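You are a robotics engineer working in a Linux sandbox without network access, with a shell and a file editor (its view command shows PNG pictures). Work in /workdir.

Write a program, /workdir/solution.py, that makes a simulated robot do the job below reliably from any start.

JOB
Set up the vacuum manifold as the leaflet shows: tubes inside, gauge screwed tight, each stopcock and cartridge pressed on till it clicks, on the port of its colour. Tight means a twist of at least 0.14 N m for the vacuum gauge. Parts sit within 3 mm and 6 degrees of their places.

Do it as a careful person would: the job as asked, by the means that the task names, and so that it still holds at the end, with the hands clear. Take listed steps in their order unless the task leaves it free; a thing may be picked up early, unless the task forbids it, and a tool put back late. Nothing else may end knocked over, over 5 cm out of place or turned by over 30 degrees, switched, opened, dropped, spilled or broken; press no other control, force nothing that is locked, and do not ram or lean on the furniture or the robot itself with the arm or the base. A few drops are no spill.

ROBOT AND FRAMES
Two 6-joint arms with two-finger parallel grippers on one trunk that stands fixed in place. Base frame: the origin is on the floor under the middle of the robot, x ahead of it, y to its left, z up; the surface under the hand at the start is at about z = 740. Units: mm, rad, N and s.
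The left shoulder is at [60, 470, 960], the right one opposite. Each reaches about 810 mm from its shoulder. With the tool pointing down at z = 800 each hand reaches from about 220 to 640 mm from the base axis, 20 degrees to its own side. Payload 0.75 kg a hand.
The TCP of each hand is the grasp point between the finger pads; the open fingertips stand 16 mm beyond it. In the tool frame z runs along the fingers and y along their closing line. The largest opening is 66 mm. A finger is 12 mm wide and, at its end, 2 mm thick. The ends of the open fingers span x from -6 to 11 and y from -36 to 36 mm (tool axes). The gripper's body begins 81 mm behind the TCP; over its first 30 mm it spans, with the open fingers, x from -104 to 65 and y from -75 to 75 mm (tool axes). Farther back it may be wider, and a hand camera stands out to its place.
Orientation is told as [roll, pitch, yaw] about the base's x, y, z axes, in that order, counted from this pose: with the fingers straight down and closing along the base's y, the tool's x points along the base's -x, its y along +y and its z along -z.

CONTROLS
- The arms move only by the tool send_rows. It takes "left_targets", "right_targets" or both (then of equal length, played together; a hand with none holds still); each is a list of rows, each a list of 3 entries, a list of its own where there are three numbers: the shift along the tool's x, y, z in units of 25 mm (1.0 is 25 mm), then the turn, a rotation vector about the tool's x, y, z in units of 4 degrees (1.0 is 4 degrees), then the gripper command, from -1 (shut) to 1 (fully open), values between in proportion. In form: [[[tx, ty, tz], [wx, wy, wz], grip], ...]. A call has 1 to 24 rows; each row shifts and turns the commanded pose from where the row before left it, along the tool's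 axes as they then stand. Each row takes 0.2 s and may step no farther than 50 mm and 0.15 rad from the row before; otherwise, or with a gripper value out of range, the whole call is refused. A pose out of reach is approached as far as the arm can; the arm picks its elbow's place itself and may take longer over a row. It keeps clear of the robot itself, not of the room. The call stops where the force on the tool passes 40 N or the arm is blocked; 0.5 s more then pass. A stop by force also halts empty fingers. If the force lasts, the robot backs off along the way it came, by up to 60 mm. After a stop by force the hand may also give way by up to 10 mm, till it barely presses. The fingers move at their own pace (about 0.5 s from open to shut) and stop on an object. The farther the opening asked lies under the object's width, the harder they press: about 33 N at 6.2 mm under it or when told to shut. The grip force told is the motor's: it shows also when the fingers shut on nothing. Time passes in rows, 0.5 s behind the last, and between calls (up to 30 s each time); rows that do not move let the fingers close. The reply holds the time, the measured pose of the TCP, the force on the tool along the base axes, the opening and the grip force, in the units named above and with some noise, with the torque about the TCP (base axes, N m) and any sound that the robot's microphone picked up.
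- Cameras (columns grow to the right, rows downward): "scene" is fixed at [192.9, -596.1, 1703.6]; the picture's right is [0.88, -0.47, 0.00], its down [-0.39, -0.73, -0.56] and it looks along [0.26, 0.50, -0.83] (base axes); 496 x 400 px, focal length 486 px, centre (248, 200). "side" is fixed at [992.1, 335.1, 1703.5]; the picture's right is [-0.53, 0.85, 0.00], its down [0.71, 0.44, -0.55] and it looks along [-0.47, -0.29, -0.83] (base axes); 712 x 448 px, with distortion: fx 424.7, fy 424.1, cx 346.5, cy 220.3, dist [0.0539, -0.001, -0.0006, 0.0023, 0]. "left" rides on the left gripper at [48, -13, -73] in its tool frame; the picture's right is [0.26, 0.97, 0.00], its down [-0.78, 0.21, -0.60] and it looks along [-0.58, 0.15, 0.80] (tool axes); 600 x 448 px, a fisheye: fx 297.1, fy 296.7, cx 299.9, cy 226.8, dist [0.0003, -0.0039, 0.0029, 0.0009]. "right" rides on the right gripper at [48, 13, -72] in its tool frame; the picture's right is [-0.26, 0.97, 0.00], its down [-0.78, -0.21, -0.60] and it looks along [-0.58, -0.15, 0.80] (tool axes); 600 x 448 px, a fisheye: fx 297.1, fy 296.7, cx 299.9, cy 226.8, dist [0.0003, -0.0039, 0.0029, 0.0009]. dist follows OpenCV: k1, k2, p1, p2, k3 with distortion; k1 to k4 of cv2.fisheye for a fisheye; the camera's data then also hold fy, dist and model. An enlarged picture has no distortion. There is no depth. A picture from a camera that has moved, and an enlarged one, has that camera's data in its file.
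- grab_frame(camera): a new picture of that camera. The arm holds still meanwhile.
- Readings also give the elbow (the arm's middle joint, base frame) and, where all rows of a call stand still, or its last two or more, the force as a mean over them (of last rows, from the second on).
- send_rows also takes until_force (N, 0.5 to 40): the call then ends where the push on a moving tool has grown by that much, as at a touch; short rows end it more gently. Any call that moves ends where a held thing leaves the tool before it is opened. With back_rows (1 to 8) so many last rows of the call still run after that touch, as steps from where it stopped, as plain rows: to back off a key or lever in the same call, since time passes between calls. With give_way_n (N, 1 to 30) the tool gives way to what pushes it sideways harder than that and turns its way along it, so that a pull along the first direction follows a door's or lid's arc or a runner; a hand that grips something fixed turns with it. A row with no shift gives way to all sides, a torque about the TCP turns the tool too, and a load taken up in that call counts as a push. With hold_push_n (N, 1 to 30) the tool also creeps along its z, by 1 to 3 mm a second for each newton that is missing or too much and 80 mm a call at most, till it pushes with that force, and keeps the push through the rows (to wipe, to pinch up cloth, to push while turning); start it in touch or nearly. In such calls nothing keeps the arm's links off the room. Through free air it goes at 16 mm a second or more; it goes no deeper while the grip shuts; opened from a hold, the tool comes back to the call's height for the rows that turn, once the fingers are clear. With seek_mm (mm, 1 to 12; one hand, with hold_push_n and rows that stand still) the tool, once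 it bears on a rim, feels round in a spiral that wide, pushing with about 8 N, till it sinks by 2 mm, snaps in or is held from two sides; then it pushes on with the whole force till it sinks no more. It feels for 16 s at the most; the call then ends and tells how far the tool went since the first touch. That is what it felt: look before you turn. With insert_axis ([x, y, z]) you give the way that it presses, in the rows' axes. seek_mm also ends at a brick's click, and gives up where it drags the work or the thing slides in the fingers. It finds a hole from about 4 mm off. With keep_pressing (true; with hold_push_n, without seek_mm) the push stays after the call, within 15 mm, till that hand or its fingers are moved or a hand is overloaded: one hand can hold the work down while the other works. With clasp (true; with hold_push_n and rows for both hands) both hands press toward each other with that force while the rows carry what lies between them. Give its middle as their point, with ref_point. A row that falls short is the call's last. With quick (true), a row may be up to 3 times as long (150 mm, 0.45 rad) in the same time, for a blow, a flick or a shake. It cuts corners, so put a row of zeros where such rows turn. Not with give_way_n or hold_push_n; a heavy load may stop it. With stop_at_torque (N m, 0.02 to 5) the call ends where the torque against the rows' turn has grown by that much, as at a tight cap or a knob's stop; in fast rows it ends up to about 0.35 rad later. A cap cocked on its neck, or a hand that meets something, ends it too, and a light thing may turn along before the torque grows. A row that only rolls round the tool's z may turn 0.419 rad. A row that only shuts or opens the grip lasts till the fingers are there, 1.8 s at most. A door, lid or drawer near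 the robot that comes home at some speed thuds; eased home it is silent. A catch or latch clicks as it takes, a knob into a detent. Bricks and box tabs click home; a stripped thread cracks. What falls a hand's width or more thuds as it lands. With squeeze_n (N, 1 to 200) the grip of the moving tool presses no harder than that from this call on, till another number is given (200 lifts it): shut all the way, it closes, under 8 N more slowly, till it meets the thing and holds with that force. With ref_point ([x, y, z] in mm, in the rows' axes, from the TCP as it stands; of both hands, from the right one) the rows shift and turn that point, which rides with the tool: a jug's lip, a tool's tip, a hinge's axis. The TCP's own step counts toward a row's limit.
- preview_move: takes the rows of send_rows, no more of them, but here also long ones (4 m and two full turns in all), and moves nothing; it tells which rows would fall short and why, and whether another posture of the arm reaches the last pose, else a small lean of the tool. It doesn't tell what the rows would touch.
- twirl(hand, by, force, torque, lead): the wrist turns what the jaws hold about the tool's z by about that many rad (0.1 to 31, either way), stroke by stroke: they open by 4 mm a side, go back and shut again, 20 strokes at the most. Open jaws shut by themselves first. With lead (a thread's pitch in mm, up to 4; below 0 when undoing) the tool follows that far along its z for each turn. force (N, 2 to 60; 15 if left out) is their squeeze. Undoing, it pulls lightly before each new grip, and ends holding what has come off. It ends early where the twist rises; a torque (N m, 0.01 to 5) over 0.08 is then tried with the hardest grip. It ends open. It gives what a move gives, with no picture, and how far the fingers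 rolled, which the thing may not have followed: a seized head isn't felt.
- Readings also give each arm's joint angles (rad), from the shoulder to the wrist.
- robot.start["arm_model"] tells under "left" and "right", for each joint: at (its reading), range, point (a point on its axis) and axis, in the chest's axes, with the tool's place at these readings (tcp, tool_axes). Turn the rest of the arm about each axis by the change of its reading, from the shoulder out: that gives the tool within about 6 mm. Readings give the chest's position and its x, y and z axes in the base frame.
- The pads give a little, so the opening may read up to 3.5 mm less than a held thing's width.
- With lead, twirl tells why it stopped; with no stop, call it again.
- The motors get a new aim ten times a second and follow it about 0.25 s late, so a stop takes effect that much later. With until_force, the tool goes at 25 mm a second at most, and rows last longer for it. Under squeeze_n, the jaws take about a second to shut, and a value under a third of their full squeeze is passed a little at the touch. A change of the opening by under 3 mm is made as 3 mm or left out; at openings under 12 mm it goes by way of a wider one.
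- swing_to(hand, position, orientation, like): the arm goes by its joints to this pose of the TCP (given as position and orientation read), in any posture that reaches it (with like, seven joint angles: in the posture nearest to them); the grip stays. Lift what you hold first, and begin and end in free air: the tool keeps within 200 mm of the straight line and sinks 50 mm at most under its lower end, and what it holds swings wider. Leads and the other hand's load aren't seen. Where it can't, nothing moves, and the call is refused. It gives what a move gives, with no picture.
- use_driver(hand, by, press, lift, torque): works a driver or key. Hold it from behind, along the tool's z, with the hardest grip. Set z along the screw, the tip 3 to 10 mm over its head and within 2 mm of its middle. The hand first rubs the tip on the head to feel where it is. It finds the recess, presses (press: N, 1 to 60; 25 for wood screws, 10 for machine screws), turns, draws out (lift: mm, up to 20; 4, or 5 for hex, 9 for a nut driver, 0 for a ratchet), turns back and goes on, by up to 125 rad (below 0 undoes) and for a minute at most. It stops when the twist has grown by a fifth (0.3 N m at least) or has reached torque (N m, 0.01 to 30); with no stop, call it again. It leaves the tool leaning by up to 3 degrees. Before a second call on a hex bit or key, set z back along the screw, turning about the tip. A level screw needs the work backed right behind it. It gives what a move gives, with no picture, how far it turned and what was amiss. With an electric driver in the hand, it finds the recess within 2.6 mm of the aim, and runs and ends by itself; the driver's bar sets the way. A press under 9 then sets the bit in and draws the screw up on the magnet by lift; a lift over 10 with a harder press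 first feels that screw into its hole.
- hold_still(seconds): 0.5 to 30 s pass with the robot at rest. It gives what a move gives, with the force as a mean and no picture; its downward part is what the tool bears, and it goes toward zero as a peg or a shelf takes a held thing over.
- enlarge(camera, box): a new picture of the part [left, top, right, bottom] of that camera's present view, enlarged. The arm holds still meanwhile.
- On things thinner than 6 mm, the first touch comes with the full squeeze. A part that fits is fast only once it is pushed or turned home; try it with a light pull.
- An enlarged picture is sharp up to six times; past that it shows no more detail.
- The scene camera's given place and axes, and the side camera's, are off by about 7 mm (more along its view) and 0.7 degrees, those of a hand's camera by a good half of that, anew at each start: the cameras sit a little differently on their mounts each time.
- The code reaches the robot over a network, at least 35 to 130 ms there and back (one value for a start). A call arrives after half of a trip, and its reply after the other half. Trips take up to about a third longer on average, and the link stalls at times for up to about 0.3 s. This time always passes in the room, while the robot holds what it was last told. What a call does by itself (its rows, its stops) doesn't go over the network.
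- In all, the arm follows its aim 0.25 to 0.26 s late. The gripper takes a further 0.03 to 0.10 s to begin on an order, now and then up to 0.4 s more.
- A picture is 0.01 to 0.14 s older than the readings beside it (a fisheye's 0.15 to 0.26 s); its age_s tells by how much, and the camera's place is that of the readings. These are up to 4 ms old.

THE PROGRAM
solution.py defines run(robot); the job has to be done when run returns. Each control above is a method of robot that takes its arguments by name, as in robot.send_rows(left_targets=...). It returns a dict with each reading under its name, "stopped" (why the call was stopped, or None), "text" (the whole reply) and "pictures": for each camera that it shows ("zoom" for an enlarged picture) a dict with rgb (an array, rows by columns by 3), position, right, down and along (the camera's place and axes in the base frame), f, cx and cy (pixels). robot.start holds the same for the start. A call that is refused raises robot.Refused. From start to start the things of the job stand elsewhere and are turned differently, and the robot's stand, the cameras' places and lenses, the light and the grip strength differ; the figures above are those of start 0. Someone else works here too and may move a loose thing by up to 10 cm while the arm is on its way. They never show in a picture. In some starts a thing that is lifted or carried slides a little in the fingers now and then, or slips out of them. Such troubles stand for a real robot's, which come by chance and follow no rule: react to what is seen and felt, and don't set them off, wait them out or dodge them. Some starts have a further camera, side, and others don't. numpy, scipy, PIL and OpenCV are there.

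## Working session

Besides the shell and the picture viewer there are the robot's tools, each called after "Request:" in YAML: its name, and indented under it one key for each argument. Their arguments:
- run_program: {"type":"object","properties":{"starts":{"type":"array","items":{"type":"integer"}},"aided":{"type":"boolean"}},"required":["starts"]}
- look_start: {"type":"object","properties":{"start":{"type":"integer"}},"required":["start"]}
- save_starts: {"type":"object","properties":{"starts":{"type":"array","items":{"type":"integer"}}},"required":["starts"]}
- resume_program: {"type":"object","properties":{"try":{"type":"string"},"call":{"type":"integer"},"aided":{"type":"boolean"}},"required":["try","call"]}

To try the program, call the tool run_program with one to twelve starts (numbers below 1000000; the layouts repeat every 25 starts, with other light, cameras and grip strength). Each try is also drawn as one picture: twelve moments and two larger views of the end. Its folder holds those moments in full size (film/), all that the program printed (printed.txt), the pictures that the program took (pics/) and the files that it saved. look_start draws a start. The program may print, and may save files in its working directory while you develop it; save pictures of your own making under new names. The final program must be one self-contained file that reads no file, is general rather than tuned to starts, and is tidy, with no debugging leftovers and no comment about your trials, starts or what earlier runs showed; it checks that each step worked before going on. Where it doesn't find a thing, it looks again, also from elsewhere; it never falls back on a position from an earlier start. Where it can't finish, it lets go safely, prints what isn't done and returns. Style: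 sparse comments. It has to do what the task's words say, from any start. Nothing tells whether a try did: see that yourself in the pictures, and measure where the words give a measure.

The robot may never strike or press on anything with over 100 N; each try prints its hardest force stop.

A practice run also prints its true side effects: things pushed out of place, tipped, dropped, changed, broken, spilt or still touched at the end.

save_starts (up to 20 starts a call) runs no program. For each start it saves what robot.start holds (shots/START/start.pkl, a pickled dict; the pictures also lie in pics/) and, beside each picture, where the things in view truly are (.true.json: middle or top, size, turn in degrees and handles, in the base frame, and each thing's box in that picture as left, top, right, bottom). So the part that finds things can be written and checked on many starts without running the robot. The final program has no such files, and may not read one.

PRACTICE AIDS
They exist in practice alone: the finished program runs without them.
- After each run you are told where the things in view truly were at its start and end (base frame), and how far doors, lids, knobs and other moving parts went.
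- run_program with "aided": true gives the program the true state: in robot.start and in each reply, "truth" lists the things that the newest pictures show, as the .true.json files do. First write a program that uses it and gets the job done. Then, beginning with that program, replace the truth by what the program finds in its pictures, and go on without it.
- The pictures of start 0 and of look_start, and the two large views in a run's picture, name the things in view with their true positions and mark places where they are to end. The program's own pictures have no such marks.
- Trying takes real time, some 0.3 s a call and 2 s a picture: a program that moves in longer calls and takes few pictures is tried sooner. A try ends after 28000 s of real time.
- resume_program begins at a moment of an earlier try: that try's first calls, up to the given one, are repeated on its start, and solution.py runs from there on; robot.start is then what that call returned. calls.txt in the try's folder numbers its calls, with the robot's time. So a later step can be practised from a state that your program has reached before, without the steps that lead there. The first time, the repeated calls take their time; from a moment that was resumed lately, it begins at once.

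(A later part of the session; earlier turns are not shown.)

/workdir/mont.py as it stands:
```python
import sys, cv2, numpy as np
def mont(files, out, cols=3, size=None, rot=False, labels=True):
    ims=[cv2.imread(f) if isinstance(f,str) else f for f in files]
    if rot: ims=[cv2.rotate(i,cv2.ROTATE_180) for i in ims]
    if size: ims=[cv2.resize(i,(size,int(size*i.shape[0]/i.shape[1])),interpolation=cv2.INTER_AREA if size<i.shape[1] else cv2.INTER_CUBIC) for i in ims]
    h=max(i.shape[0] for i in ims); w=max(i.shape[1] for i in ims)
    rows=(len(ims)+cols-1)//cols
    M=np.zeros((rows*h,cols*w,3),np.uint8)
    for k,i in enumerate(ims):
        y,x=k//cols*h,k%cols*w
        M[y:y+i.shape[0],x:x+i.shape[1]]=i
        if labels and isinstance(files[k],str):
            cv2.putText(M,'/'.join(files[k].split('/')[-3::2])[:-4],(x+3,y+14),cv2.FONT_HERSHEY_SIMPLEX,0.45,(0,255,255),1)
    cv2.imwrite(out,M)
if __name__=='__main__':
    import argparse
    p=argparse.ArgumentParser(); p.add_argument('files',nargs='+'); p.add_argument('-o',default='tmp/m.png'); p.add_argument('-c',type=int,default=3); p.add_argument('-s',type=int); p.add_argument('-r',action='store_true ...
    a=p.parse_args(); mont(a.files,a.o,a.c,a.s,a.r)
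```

View /workdir/tmp/a.png

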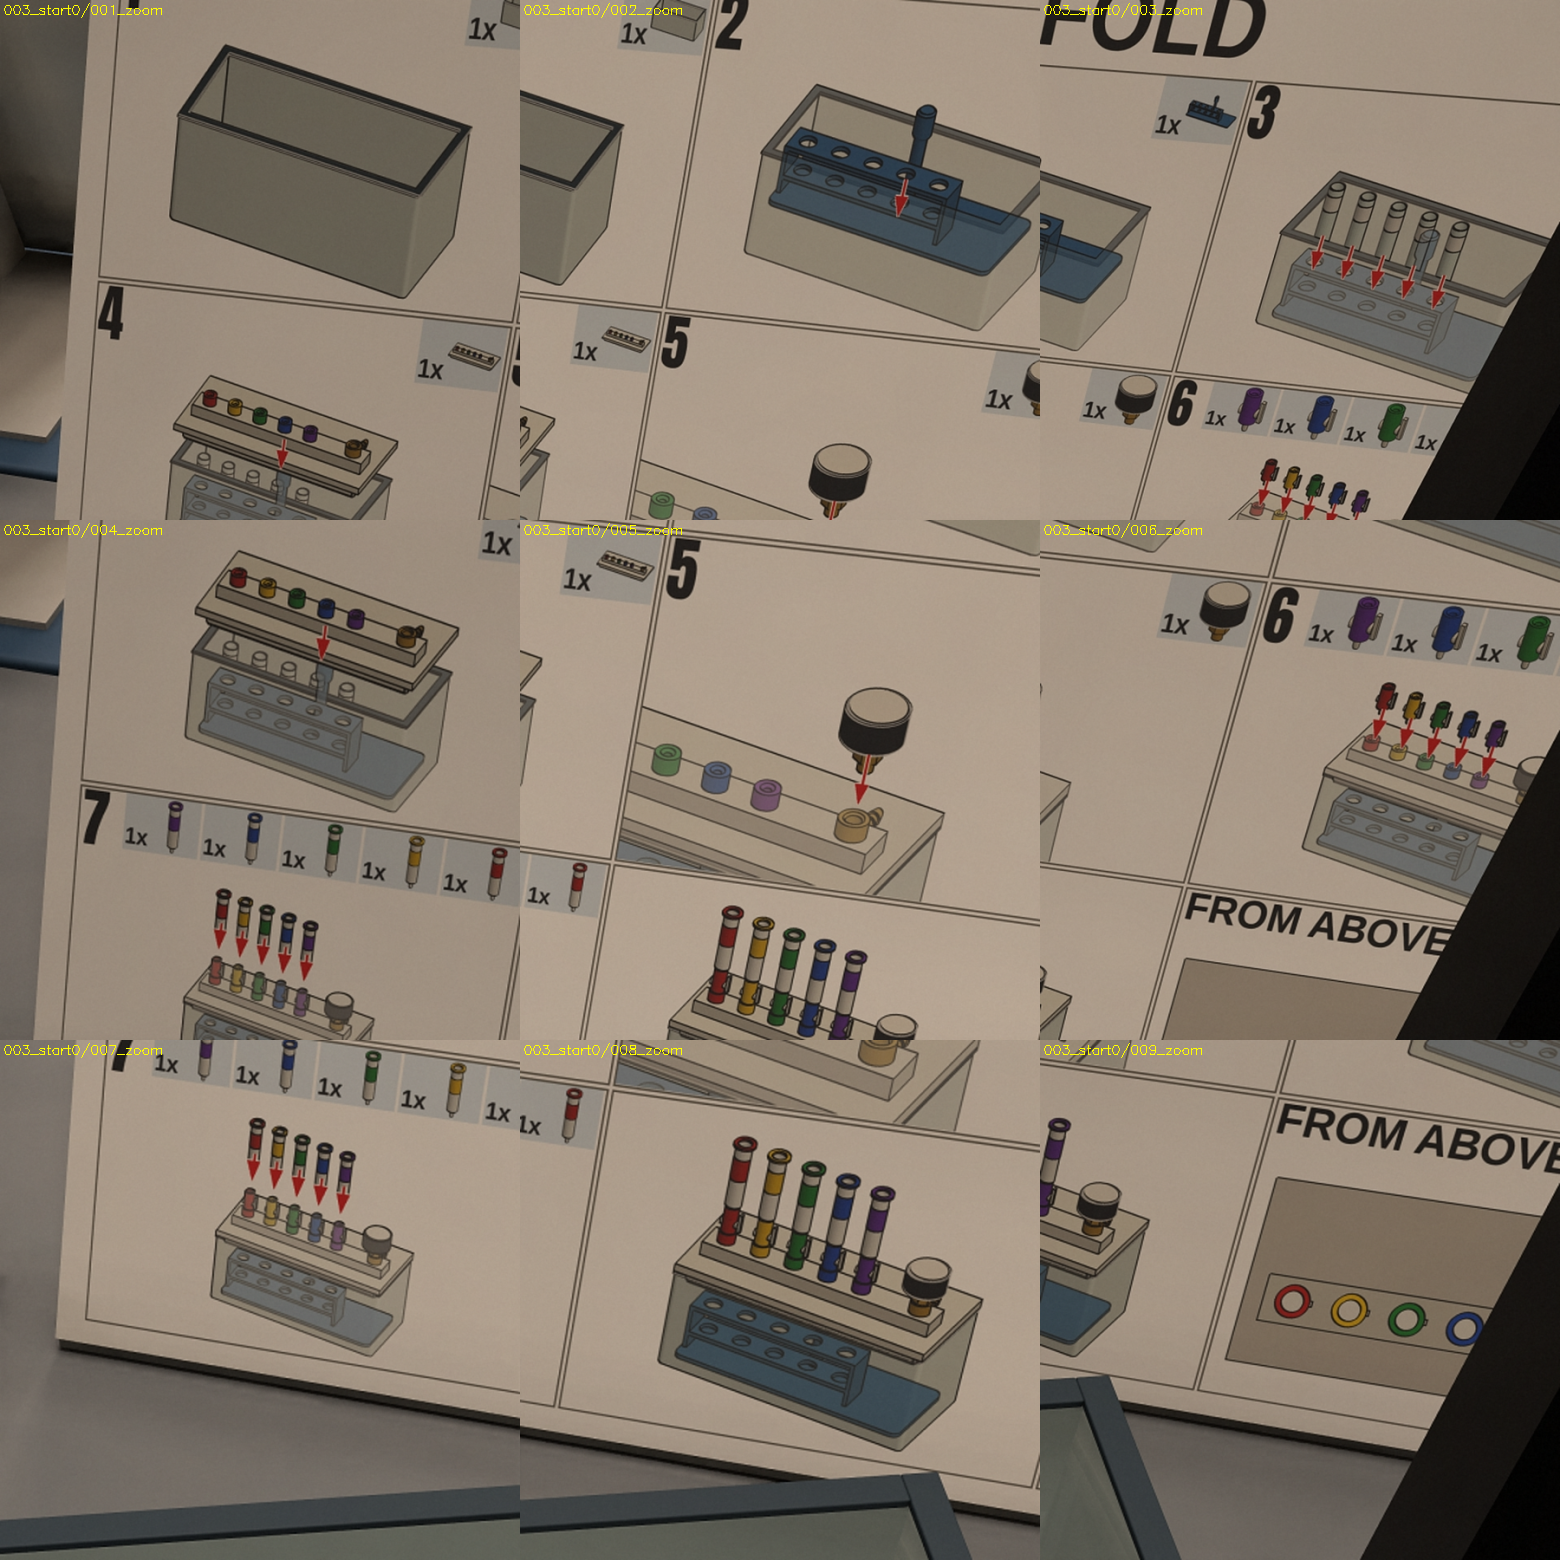

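View /workdir/tmp/b.png

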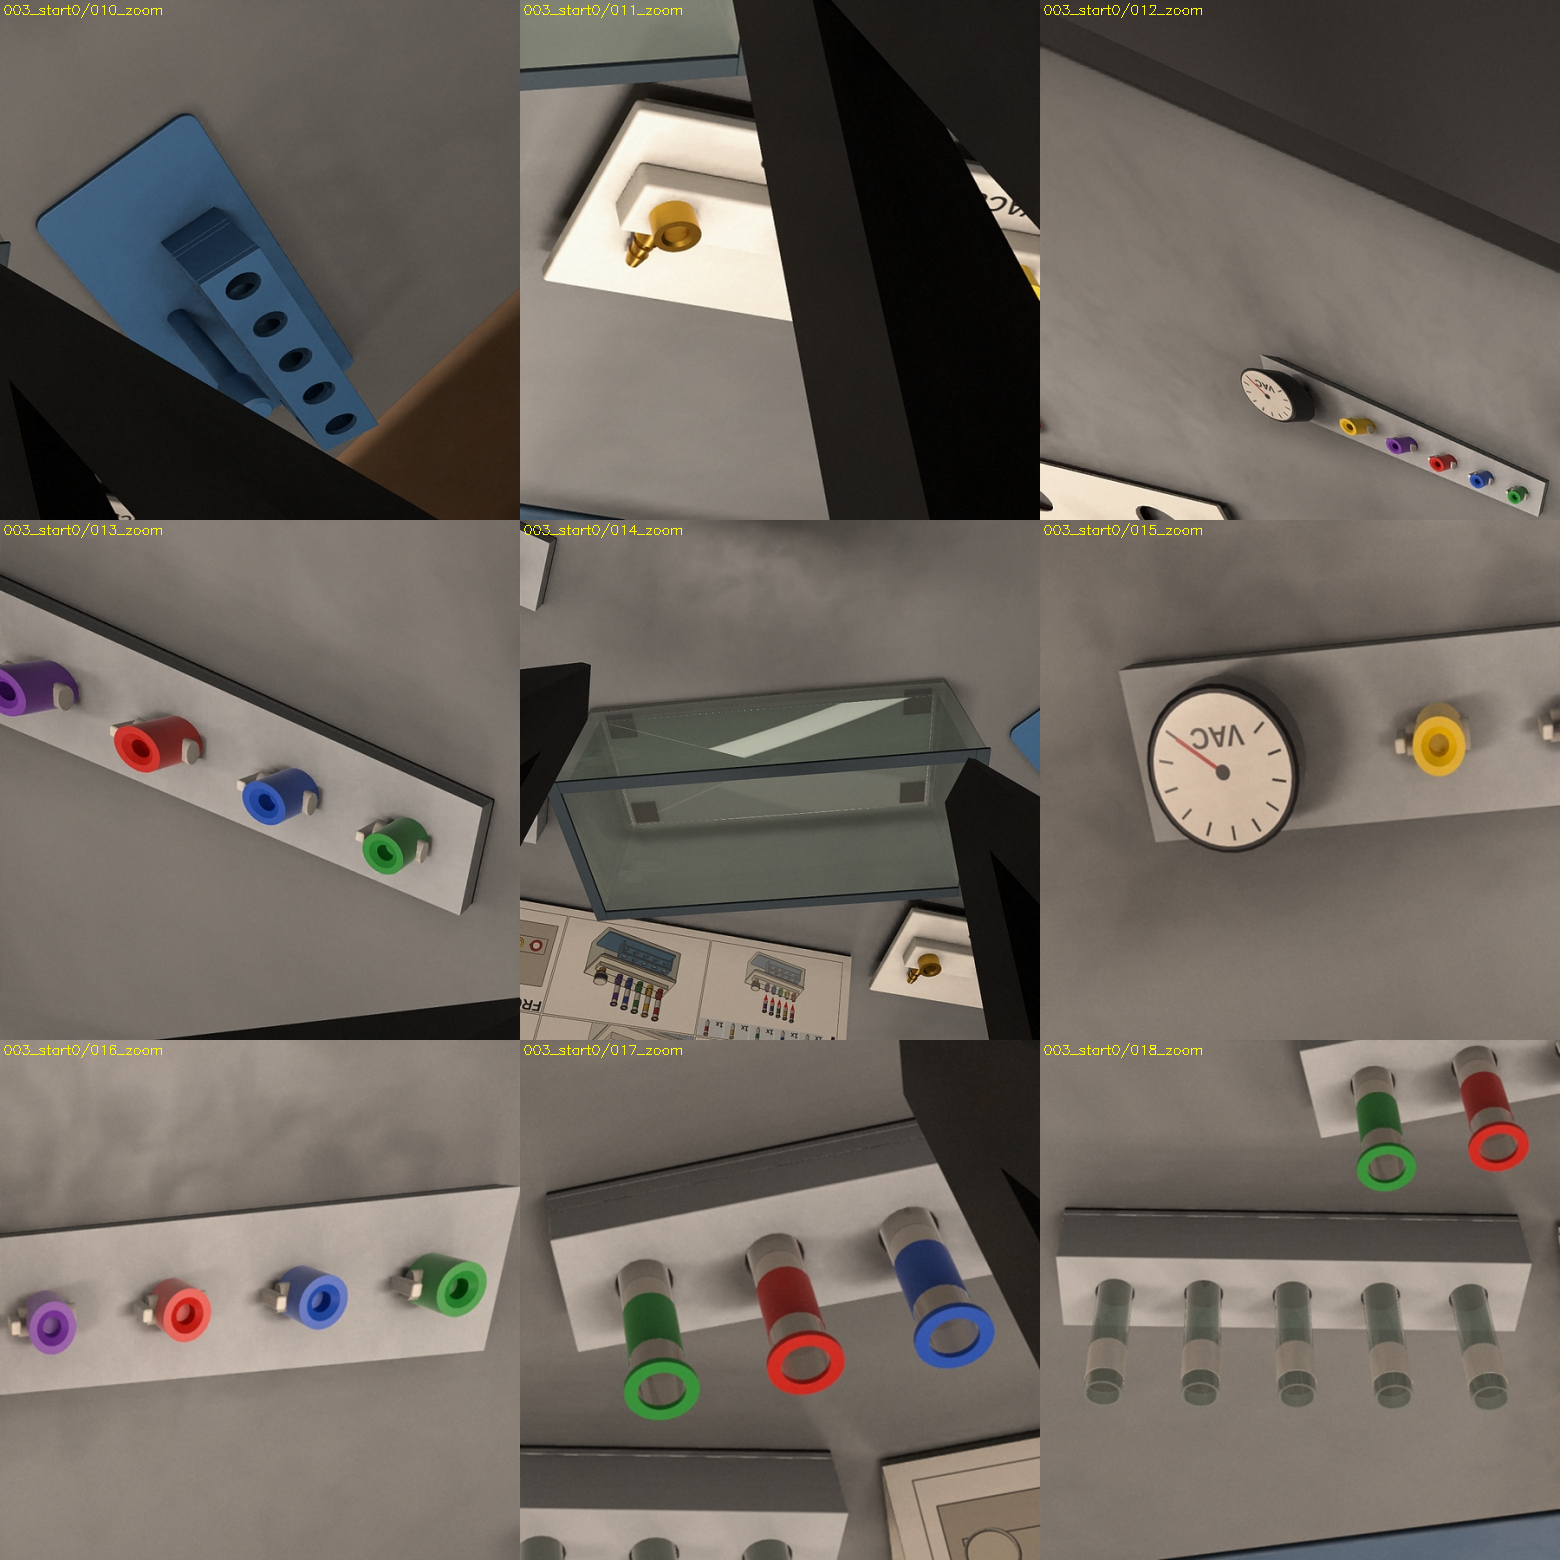

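View /workdir/tmp/c.png

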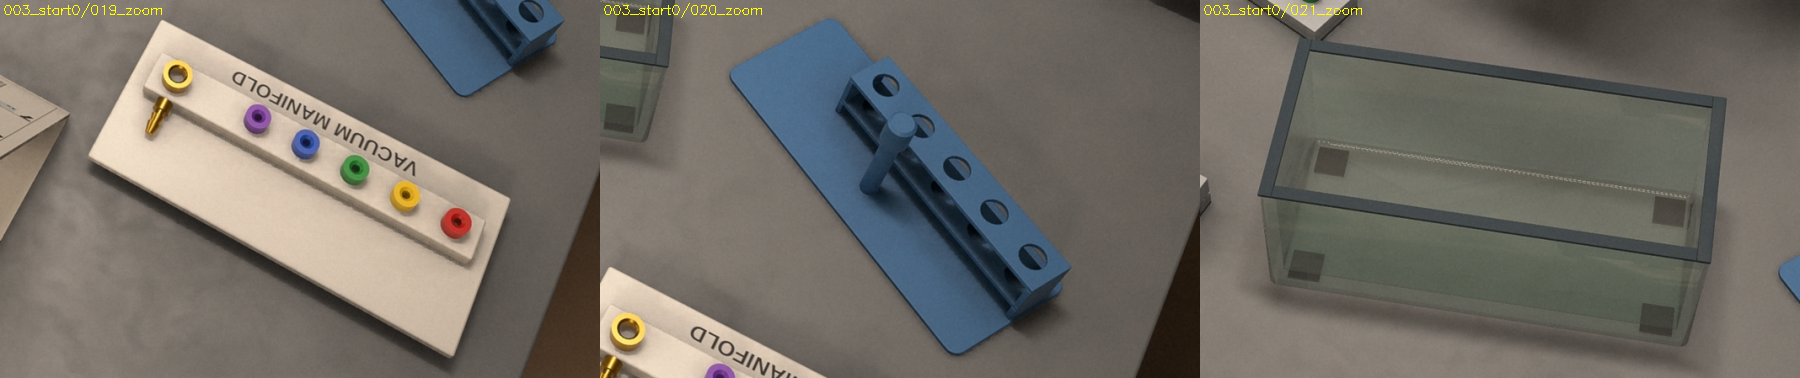

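```bash
cd /workdir; cat > t.py <<'EOF'
import pickle, json, glob, numpy as np, cv2, os
from mont import mont
ims=[]
for s in range(13):
    d=pickle.load(open(f'shots/{s}/start.pkl','rb'))
    th={}
    for f in glob.glob(f'shots/{s}/pics/*.true.json'):
        for t in json.load(open(f))['things']:
            th[(t['name'],tuple(t['centre']))]=t
    print('START',s,list(d['pictures']), d['left_position'],d['right_position'],d['chest position'], d['left_finger_gap'])
    for k,t in sorted(th.items()):
        print('   ',t['name'],t['centre'],t['size'],t['yaw'],t['foot_top_z']) if s<3 or ('tube' not in t['name'] or 'carrier' in t['name']) and 'stopcock' not in t['name'] and 'cartridge' not in t['name'] else None
    ims.append(d['pictures']['scene']['rgb'][...,::-1].copy())
mont(ims[1:],'tmp/a.png',cols=4)
EOF
python3 t.py
```

```text
START 0 ['scene', 'right', 'left', 'side'] [289.9, 15.8, 1058.4] [350.0, -292.9, 1052.4] [0.1, 0.3, 959.8] 65.9
    blue cartridge [557.0, -203.0, 782.0] [21.0, 21.0, 75.0] -89.0 [745.0, 820.0]
    blue stopcock [362.0, -173.0, 764.0] [21.0, 14.0, 35.0] -98.0 [747.0, 782.0]
    collection tube [643.0, -414.0, 787.0] [16.0, 16.0, 85.0] -104.0 [745.0, 830.0]
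    collection tube [653.0, -375.0, 787.0] [16.0, 16.0, 85.0] -104.0 [745.0, 830.0]
    collection tube [663.0, -336.0, 787.0] [16.0, 16.0, 85.0] -104.0 [745.0, 830.0]
    collection tube [672.0, -297.0, 787.0] [16.0, 16.0, 85.0] -104.0 [745.0, 830.0]
    collection tube [682.0, -258.0, 787.0] [16.0, 16.0, 85.0] -104.0 [745.0, 830.0]
    green cartridge [558.0, -283.0, 782.0] [21.0, 21.0, 75.0] -89.0 [745.0, 820.0]
    green stopcock [368.0, -133.0, 764.0] [21.0, 14.0, 35.0] -98.0 [747.0, 782.0]
    manifold lid [621.0, 362.0, 763.0] [260.0, 116.0, 47.0] -88.0 [740.0, 787.0]
    manifold tank [463.0, 67.0, 793.0] [260.0, 116.0, 105.0] -68.0 [740.0, 845.0]
    red cartridge [558.0, -243.0, 782.0] [21.0, 21.0, 75.0] -89.0 [745.0, 820.0]
    red stopcock [357.0, -212.0, 764.0] [21.0, 14.0, 35.0] -98.0 [747.0, 782.0]
    tube carrier [404.0, 356.0, 786.0] [238.0, 94.0, 92.0] -118.0 [740.0, 832.0]
    yellow cartridge [556.0, -123.0, 782.0] [21.0, 21.0, 75.0] -89.0 [745.0, 820.0]
    yellow stopcock [346.0, -292.0, 764.0] [21.0, 14.0, 35.0] -98.0 [747.0, 782.0]
START 1 ['scene', 'right', 'left', 'side'] [290.1, -7.0, 1037.3] [356.0, -389.1, 1022.3] [-0.0, 0.1, 959.7] 66.0
    blue cartridge [575.0, -235.0, 782.0] [21.0, 21.0, 75.0] -86.0 [745.0, 820.0]
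    blue stopcock [327.0, -209.0, 764.0] [21.0, 14.0, 35.0] -73.0 [747.0, 782.0]
    collection tube [651.0, -254.0, 787.0] [16.0, 16.0, 85.0] -80.0 [745.0, 830.0]
    collection tube [658.0, -294.0, 787.0] [16.0, 16.0, 85.0] -80.0 [745.0, 830.0]
    collection tube [664.0, -333.0, 787.0] [16.0, 16.0, 85.0] -80.0 [745.0, 830.0]
    collection tube [671.0, -372.0, 787.0] [16.0, 16.0, 85.0] -80.0 [745.0, 830.0]
    collection tube [678.0, -412.0, 787.0] [16.0, 16.0, 85.0] -80.0 [745.0, 830.0]
    green cartridge [581.0, -315.0, 782.0] [21.0, 21.0, 75.0] -86.0 [745.0, 820.0]
    green stopcock [315.0, -171.0, 764.0] [21.0, 14.0, 35.0] -73.0 [747.0, 782.0]
    manifold lid [626.0, 384.0, 763.0] [260.0, 116.0, 47.0] -88.0 [740.0, 787.0]
    manifold tank [452.0, 61.0, 793.0] [260.0, 116.0, 105.0] -76.0 [740.0, 845.0]
    red cartridge [578.0, -275.0, 782.0] [21.0, 21.0, 75.0] -86.0 [745.0, 820.0]
    red stopcock [339.0, -247.0, 764.0] [21.0, 14.0, 35.0] -73.0 [747.0, 782.0]
    tube carrier [382.0, 381.0, 786.0] [238.0, 94.0, 92.0] -72.0 [740.0, 832.0]
    yellow cartridge [569.0, -155.0, 782.0] [21.0, 21.0, 75.0] -86.0 [745.0, 820.0]
    yellow stopcock [363.0, -323.0, 764.0] [21.0, 14.0, 35.0] -73.0 [747.0, 782.0]
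START 2 ['scene', 'right', 'left', 'side'] [353.6, 27.2, 985.8] [337.7, -349.8, 1077.6] [-0.1, -0.1, 959.9] 66.0
    blue cartridge [572.0, -334.0, 782.0] [21.0, 21.0, 75.0] -85.0 [745.0, 820.0]
    blue stopcock [388.0, -204.0, 764.0] [21.0, 14.0, 35.0] -79.0 [747.0, 782.0]
    collection tube [658.0, -384.0, 787.0] [16.0, 16.0, 85.0] -101.0 [745.0, 830.0]
    collection tube [666.0, -345.0, 787.0] [16.0, 16.0, 85.0] -101.0 [745.0, 830.0]
    collection tube [674.0, -306.0, 787.0] [16.0, 16.0, 85.0] -101.0 [745.0, 830.0]
    collection tube [682.0, -266.0, 787.0] [16.0, 16.0, 85.0] -101.0 [745.0, 830.0]
    collection tube [690.0, -227.0, 787.0] [16.0, 16.0, 85.0] -101.0 [745.0, 830.0]
    green cartridge [579.0, -414.0, 782.0] [21.0, 21.0, 75.0] -85.0 [745.0, 820.0]
    green stopcock [381.0, -164.0, 764.0] [21.0, 14.0, 35.0] -79.0 [747.0, 782.0]
    manifold lid [635.0, 360.0, 763.0] [260.0, 116.0, 47.0] -90.0 [740.0, 787.0]
    manifold tank [473.0, 26.0, 793.0] [260.0, 116.0, 105.0] -81.0 [740.0, 845.0]
    red cartridge [575.0, -374.0, 782.0] [21.0, 21.0, 75.0] -85.0 [745.0, 820.0]
    red stopcock [396.0, -243.0, 764.0] [21.0, 14.0, 35.0] -79.0 [747.0, 782.0]
    tube carrier [389.0, 352.0, 786.0] [238.0, 94.0, 92.0] -68.0 [740.0, 832.0]
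    yellow cartridge [566.0, -255.0, 782.0] [21.0, 21.0, 75.0] -85.0 [745.0, 820.0]
    yellow stopcock [411.0, -321.0, 764.0] [21.0, 14.0, 35.0] -79.0 [747.0, 782.0]
START 3 ['scene', 'right', 'left', 'side'] [350.4, 53.2, 1024.3] [295.0, -331.2, 1113.5] [-0.1, 0.1, 960.1] 66.0
    manifold lid [626.0, 368.0, 763.0] [260.0, 116.0, 47.0] -92.0 [740.0, 787.0]
    manifold tank [525.0, 33.0, 793.0] [260.0, 116.0, 105.0] -71.0 [740.0, 845.0]
    tube carrier [401.0, 353.0, 786.0] [238.0, 94.0, 92.0] -109.0 [740.0, 832.0]
START 4 ['scene', 'right', 'left', 'side'] [289.6, 24.7, 1052.8] [347.4, -315.8, 1071.1] [0.1, 0.2, 960.2] 66.0
    manifold lid [619.0, 350.0, 763.0] [260.0, 116.0, 47.0] -88.0 [740.0, 787.0]
    manifold tank [470.0, 56.0, 793.0] [260.0, 116.0, 105.0] -76.0 [740.0, 845.0]
    tube carrier [424.0, 378.0, 786.0] [238.0, 94.0, 92.0] -103.0 [740.0, 832.0]
START 5 ['scene', 'right', 'left', 'side'] [352.5, 30.3, 986.8] [338.9, -307.8, 1088.0] [0.0, -0.1, 960.1] 65.9
    manifold lid [627.0, 363.0, 763.0] [260.0, 116.0, 47.0] -91.0 [740.0, 787.0]
    manifold tank [485.0, 64.0, 793.0] [260.0, 116.0, 105.0] -88.0 [740.0, 845.0]
    tube carrier [430.0, 339.0, 786.0] [238.0, 94.0, 92.0] -67.0 [740.0, 832.0]
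START 6 ['scene', 'right', 'left', 'side'] [349.4, 58.5, 1034.8] [401.8, -325.8, 1072.4] [-0.1, 0.3, 960.1] 66.0
    manifold lid [626.0, 377.0, 763.0] [260.0, 116.0, 47.0] -92.0 [740.0, 787.0]
    manifold tank [513.0, 50.0, 793.0] [260.0, 116.0, 105.0] -95.0 [740.0, 845.0]
    tube carrier [493.0, 382.0, 786.0] [238.0, 94.0, 92.0] -92.0 [740.0, 832.0]
START 7 ['scene', 'right', 'left', 'side'] [349.9, 54.1, 987.3] [330.4, -257.5, 1088.8] [0.1, -0.0, 959.8] 66.1
    manifold lid [635.0, 360.0, 763.0] [260.0, 116.0, 47.0] -90.0 [740.0, 787.0]
    manifold tank [456.0, 4.0, 793.0] [260.0, 116.0, 105.0] -95.0 [740.0, 845.0]
    tube carrier [379.0, 297.0, 786.0] [238.0, 94.0, 92.0] -68.0 [740.0, 832.0]
START 8 ['scene', 'right', 'left', 'side'] [352.5, 31.2, 1014.8] [403.0, -351.7, 1086.9] [0.1, 0.0, 960.0] 66.0
    manifold lid [626.0, 365.0, 763.0] [260.0, 116.0, 47.0] -91.0 [740.0, 787.0]
    manifold tank [509.0, 68.0, 793.0] [260.0, 116.0, 105.0] -61.0 [740.0, 845.0]
    tube carrier [480.0, 378.0, 786.0] [238.0, 94.0, 92.0] -87.0 [740.0, 832.0]
START 9 ['scene', 'right', 'left', 'side'] [349.1, 58.2, 987.2] [408.4, -314.6, 1036.6] [-0.1, 0.2, 960.1] 66.0
    manifold lid [621.0, 379.0, 763.0] [260.0, 116.0, 47.0] -88.0 [740.0, 787.0]
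    manifold tank [497.0, 49.0, 793.0] [260.0, 116.0, 105.0] -71.0 [740.0, 845.0]
    tube carrier [441.0, 332.0, 786.0] [238.0, 94.0, 92.0] -88.0 [740.0, 832.0]
START 10 ['scene', 'right', 'left', 'side'] [352.5, 27.8, 987.0] [364.9, -320.1, 1037.8] [-0.0, -0.0, 960.1] 66.1
    manifold lid [621.0, 363.0, 763.0] [260.0, 116.0, 47.0] -88.0 [740.0, 787.0]
    manifold tank [538.0, 40.0, 793.0] [260.0, 116.0, 105.0] -101.0 [740.0, 845.0]
    tube carrier [420.0, 361.0, 786.0] [238.0, 94.0, 92.0] -109.0 [740.0, 832.0]
START 11 ['scene', 'right', 'left', 'side'] [286.7, 41.5, 1040.7] [395.6, -327.5, 1074.4] [0.0, -0.1, 960.2] 65.9
    manifold lid [635.0, 360.0, 763.0] [260.0, 116.0, 47.0] -90.0 [740.0, 787.0]
    manifold tank [458.0, 19.0, 793.0] [260.0, 116.0, 105.0] -92.0 [740.0, 845.0]
    tube carrier [450.0, 383.0, 786.0] [238.0, 94.0, 92.0] -117.0 [740.0, 832.0]
START 12 ['scene', 'right', 'left', 'side'] [353.4, 25.1, 986.3] [456.6, -347.7, 1011.8] [0.1, 0.1, 959.9] 65.9
    manifold lid [630.0, 371.0, 763.0] [260.0, 116.0, 47.0] -91.0 [740.0, 787.0]
    manifold tank [479.0, 62.0, 793.0] [260.0, 116.0, 105.0] -100.0 [740.0, 845.0]
    tube carrier [445.0, 390.0, 786.0] [238.0, 94.0, 92.0] -69.0 [740.0, 832.0]
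```

View /workdir/tmp/a.png

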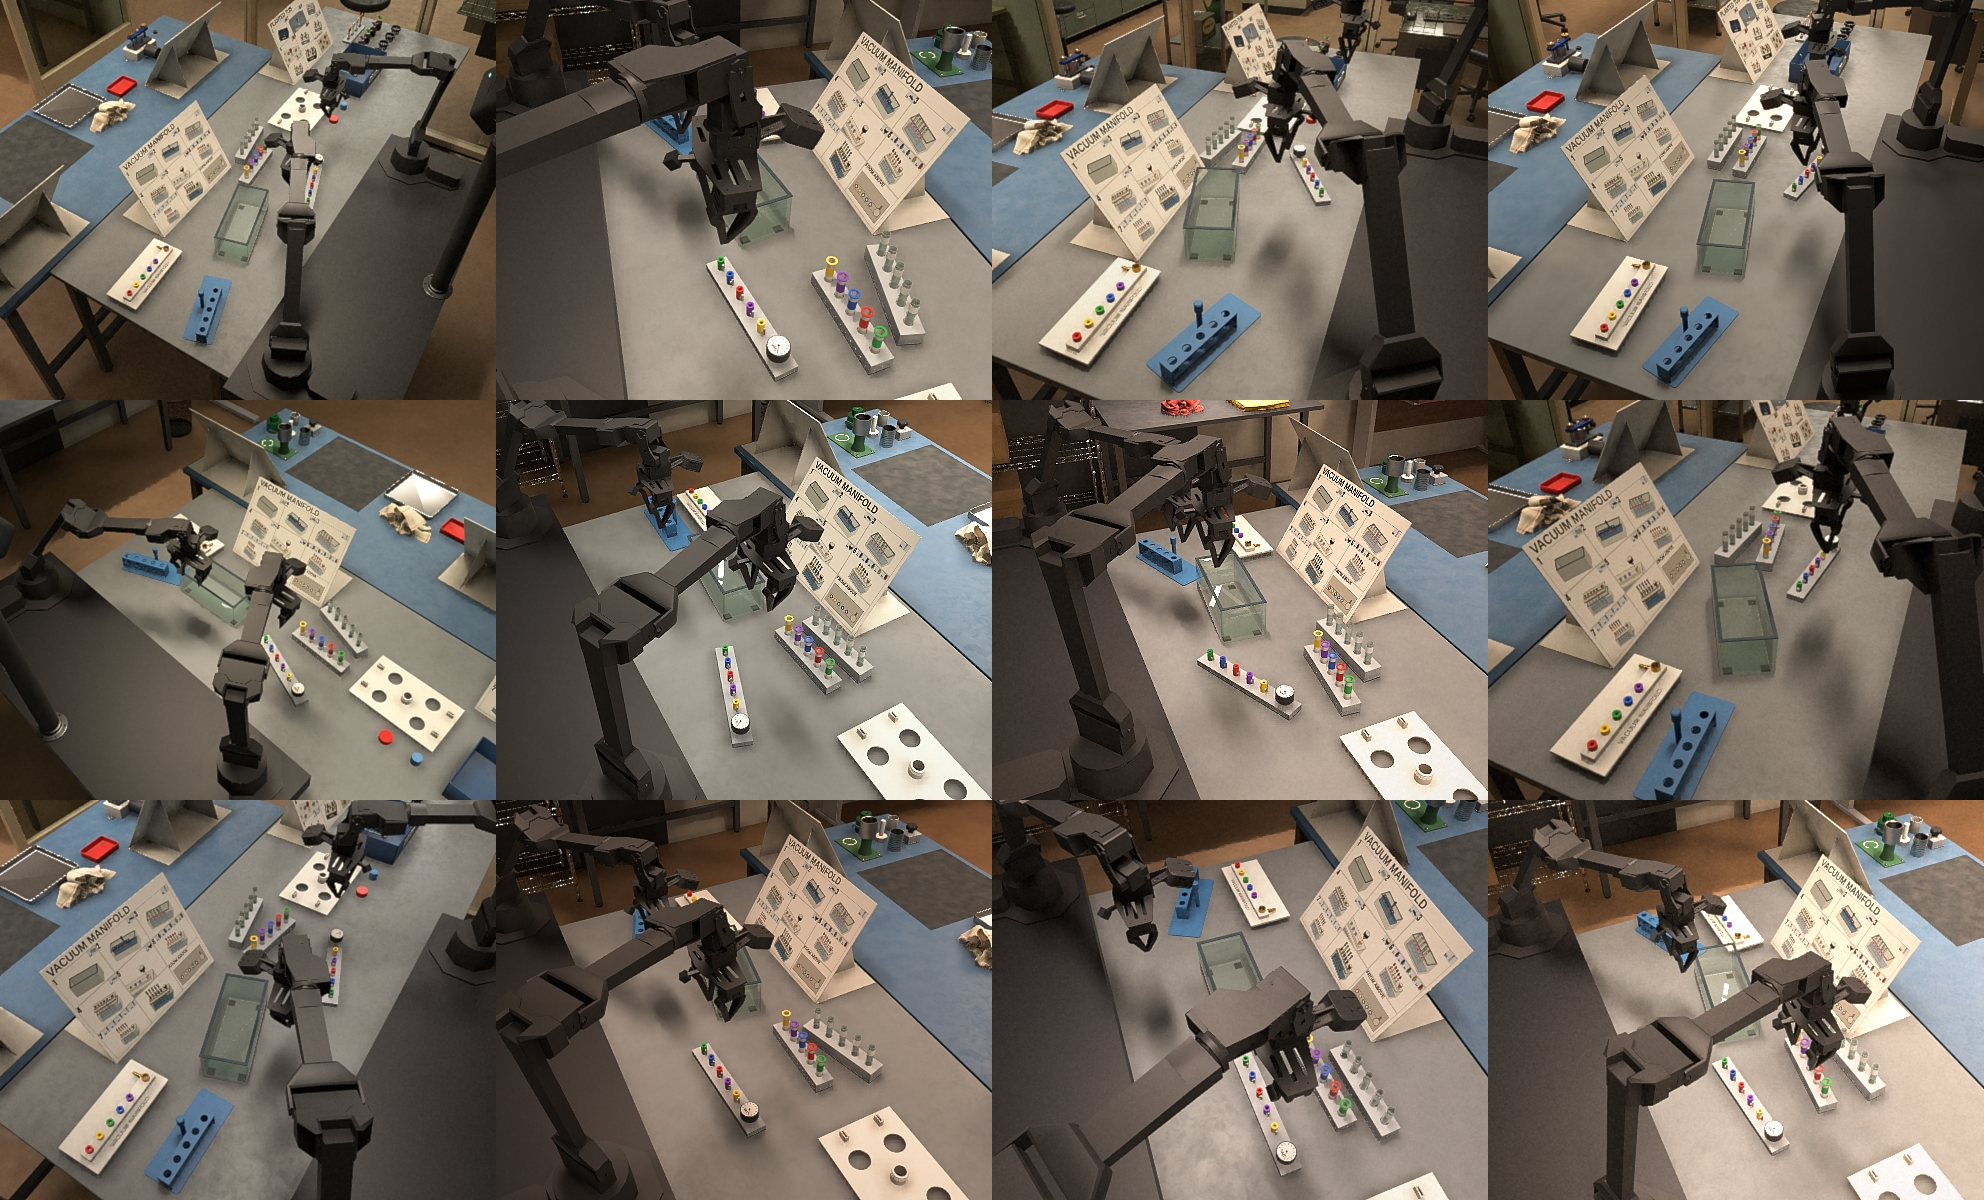

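```bash
cd /workdir; cat > solution.py <<'EOF'
import numpy as np, os, time, sys
from scipy.spatial.transform import Rotation as Ro
def run(robot):
    print(os.getcwd(), os.listdir('.'), os.path.exists('/workdir/mont.py'), os.cpu_count())
    import cv2, scipy; print(cv2.__version__, scipy.__version__, np.__version__)
    def show(tag,r):
        print(tag, r['time_s'], r['right_position'], r['right_orientation'], r['right_contact_force'], r['stopped'], list(r['pictures']))
    show('start',robot.start)
    Z=[[0,0,0],[0,0,0],1]
    t=time.time()
    r=robot.send_rows(right_targets=[Z]); print(r['text']); print(r.keys()); print(time.time()-t)
    for i in range(3):
        show('zero',robot.send_rows(right_targets=[Z]))
    for ax in range(3):
        for sg in (1,-1):
            for i in range(7):
                d=[0,0,0]; d[ax]=sg*1/25
                show(f'ax{ax} {sg}',robot.send_rows(right_targets=[[d,[0,0,0],1]]))
    print(time.time()-t)
    r=robot.send_rows(right_targets=[[[0,0,1],[0,0,0],1]]*4); show('down100',r)
    r=robot.hold_still(seconds=0.5); show('hold',r); print(r['text'])
    r=robot.hold_still(seconds=1); show('hold',r)
    r=robot.send_rows(right_targets=[[[0,0,-1],[0,0,0],1]]*4); show('up100',r)
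    r=robot.hold_still(seconds=1); show('hold',r)
    r=robot.preview_move(right_targets=[[[0,0,-20],[0,0,0],1]]); print(r)
    r=robot.grab_frame(camera='right'); print(r['text'], r.keys())
    print(time.time()-t)
EOF
```

```text
(no output)
```

Request:
run_program:
  starts: [0]

```text
start 0: the program ran to its end; ended at 41 s after 53 calls; force stops 0; side effects: none; picture: runs/004_start0/film.png
truly, at the start (base frame, mm): manifold tank middle [463.0, 67.0, 793.0], turned -68.0 degrees; tube carrier middle [404.0, 356.0, 786.0], turned -118.0 degrees; manifold lid middle [621.0, 362.0, 763.0], turned -88.0 degrees; collection tube middle [682.0, -258.0, 787.0], turned -104.0 degrees; collection tube middle [672.0, -297.0, 787.0], turned -104.0 degrees; collection tube middle [663.0, -336.0, 787.0], turned -104.0 degrees; collection tube middle [653.0, -375.0, 787.0], turned -104.0 degrees; collection tube middle [643.0, -414.0, 787.0], turned -104.0 degrees; red stopcock middle [357.0, -212.0, 764.0], turned -98.0 degrees; red cartridge middle [558.0, -243.0, 782.0], turned -89.0 degrees; yellow stopcock middle [346.0, -292.0, 764.0], turned -98.0 degrees; yellow cartridge middle [556.0, -123.0, 782.0], turned -89.0 degrees; green stopcock middle [368.0, -133.0, 764.0], turned -98.0 degrees; green cartridge middle [558.0, -283.0, 782.0], turned -89.0 degrees; blue stopcock middle [362.0, -173.0, 764.0], turned -98.0 degrees; blue cartridge middle [557.0, -203.0, 782.0], turned -89.0 degrees
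truly, at the end (base frame, mm): manifold tank middle [463.0, 67.0, 793.0], turned -68.0 degrees; tube carrier middle [404.0, 356.0, 786.0], turned -118.0 degrees; manifold lid middle [621.0, 362.0, 763.0], turned -88.0 degrees; collection tube middle [682.0, -258.0, 787.0], turned -104.0 degrees; collection tube middle [672.0, -297.0, 787.0], turned -104.0 degrees; collection tube middle [663.0, -336.0, 787.0], turned -104.0 degrees; collection tube middle [653.0, -375.0, 787.0], turned -104.0 degrees; collection tube middle [643.0, -414.0, 787.0], turned -104.0 degrees; red stopcock middle [357.0, -212.0, 764.0], turned -98.0 degrees; red cartridge middle [558.0, -243.0, 782.0], turned -89.0 degrees; yellow stopcock middle [346.0, -292.0, 764.0], turned -98.0 degrees; yellow cartridge middle [556.0, -123.0, 782.0], turned -89.0 degrees; green stopcock middle [368.0, -133.0, 764.0], turned -98.0 degrees; green cartridge middle [558.0, -283.0, 782.0], turned -89.0 degrees; blue stopcock middle [362.0, -173.0, 764.0], turned -98.0 degrees; blue cartridge middle [557.0, -203.0, 782.0], turned -89.0 degrees
1, 1049.0] [-0.002, 0.007, 0.001] [3.8, 3.0, 4.5] None []
ax2 1 28.5 [350.0, -292.1, 1047.4] [-0.003, 0.007, 0.001] [5.2, 2.9, 4.0] None []
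ax2 1 29.3 [350.3, -292.0, 1047.2] [-0.002, 0.005, 0.002] [4.8, 2.6, 4.8] None []
ax2 -1 30.0 [350.2, -292.0, 1047.0] [-0.002, 0.005, 0.002] [4.7, 3.5, 2.9] None []
ax2 -1 30.8 [350.2, -292.1, 1047.0] [-0.002, 0.005, 0.002] [-0.2, -0.8, -0.7] None []
ax2 -1 31.5 [349.8, -292.3, 1047.1] [-0.004, 0.009, 0.002] [-3.0, -1.0, -3.4] None []
ax2 -1 32.3 [349.1, -292.8, 1047.3] [-0.005, 0.011, 0.002] [-4.7, -2.3, -5.5] None []
ax2 -1 33.0 [348.9, -292.9, 1048.2] [-0.005, 0.012, 0.002] [-5.7, -3.4, -7.3] None []
ax2 -1 33.8 [348.9, -293.0, 1048.9] [-0.007, 0.012, 0.002] [-6.1, -3.4, -6.3] None []
ax2 -1 34.5 [348.8, -293.1, 1049.4] [-0.007, 0.014, 0.002] [-5.0, -3.2, -6.6] None []
13.21995759010315
down100 35.9 [349.9, -292.3, 959.6] [0.003, -0.004, 0.002] [0.5, 1.0, 5.2] None []
hold 36.9 [349.7, -292.3, 958.5] [0.003, -0.004, 0.002] [1.1, 0.0, 5.5] None []
time_s: 36.9
left_position: [290.4, 16.2, 1059.1]
left_orientation: [0.012, 0.008, 0.002]
left_contact_force: [-0.8, -0.7, -0.6]
left_mean force: [-0.07, 0.54, 0.0]
left_wrist_torque: [-0.02, -0.05, 0.01]
left_finger_gap: 65.9
left_grasp_force: 0.1
left_joint angles: [1.1, 0.641, 0.0, 0.614, 0.003, 1.904, 1.101]
left_elbow: [163.0, 267.8, 1165.0]
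right_position: [349.7, -292.3, 958.5]
right_orientation: [0.003, -0.004, 0.002]
right_contact_force: [1.1, 0.0, 5.5]
right_mean force: [0.9, 0.9, 5.56]
right_wrist_torque: [-0.15, 0.24, -0.05]
right_finger_gap: 65.9
right_grasp_force: 0.3
right_joint angles: [0.55, -0.009, 0.0, 1.929, 0.002, 1.218, 0.546]
right_elbow: [108.1, -439.8, 1261.1]
chest position: [0.1, 0.3, 959.8]
chest axes: [[1.0, 0.0, 0.0], [0.0, 1.0, 0.0], [0.0, 0.0, 1.0]]
hold 38.5 [349.5, -292.4, 958.2] [0.003, -0.004, 0.002] [0.3, 0.0, 4.8] None []
up100 39.8 [349.8, -292.8, 1043.0] [-0.016, 0.028, 0.002] [1.0, 0.7, -5.7] None []
hold 41.4 [350.1, -293.1, 1044.1] [-0.016, 0.028, 0.002] [3.1, 1.4, -4.7] None []
{'stopped': None, 'text': 'right hand would fall short: row 1 (row 1: joint 5 at its end (1 is at the shoulder); short by 330.0 mm and 0.0 rad; no clear posture reaches the last pose from here)', 'right hand would fall short': 'row 1 (row 1: joint 5 at its end (1 is at the shoulder); short by 330.0 mm and 0.0 rad; no clear posture reaches the last pose from here)', 'pictures': {}}
taken dict_keys(['stopped', 'text', 'taken', 'pictures'])
16.551629066467285
```

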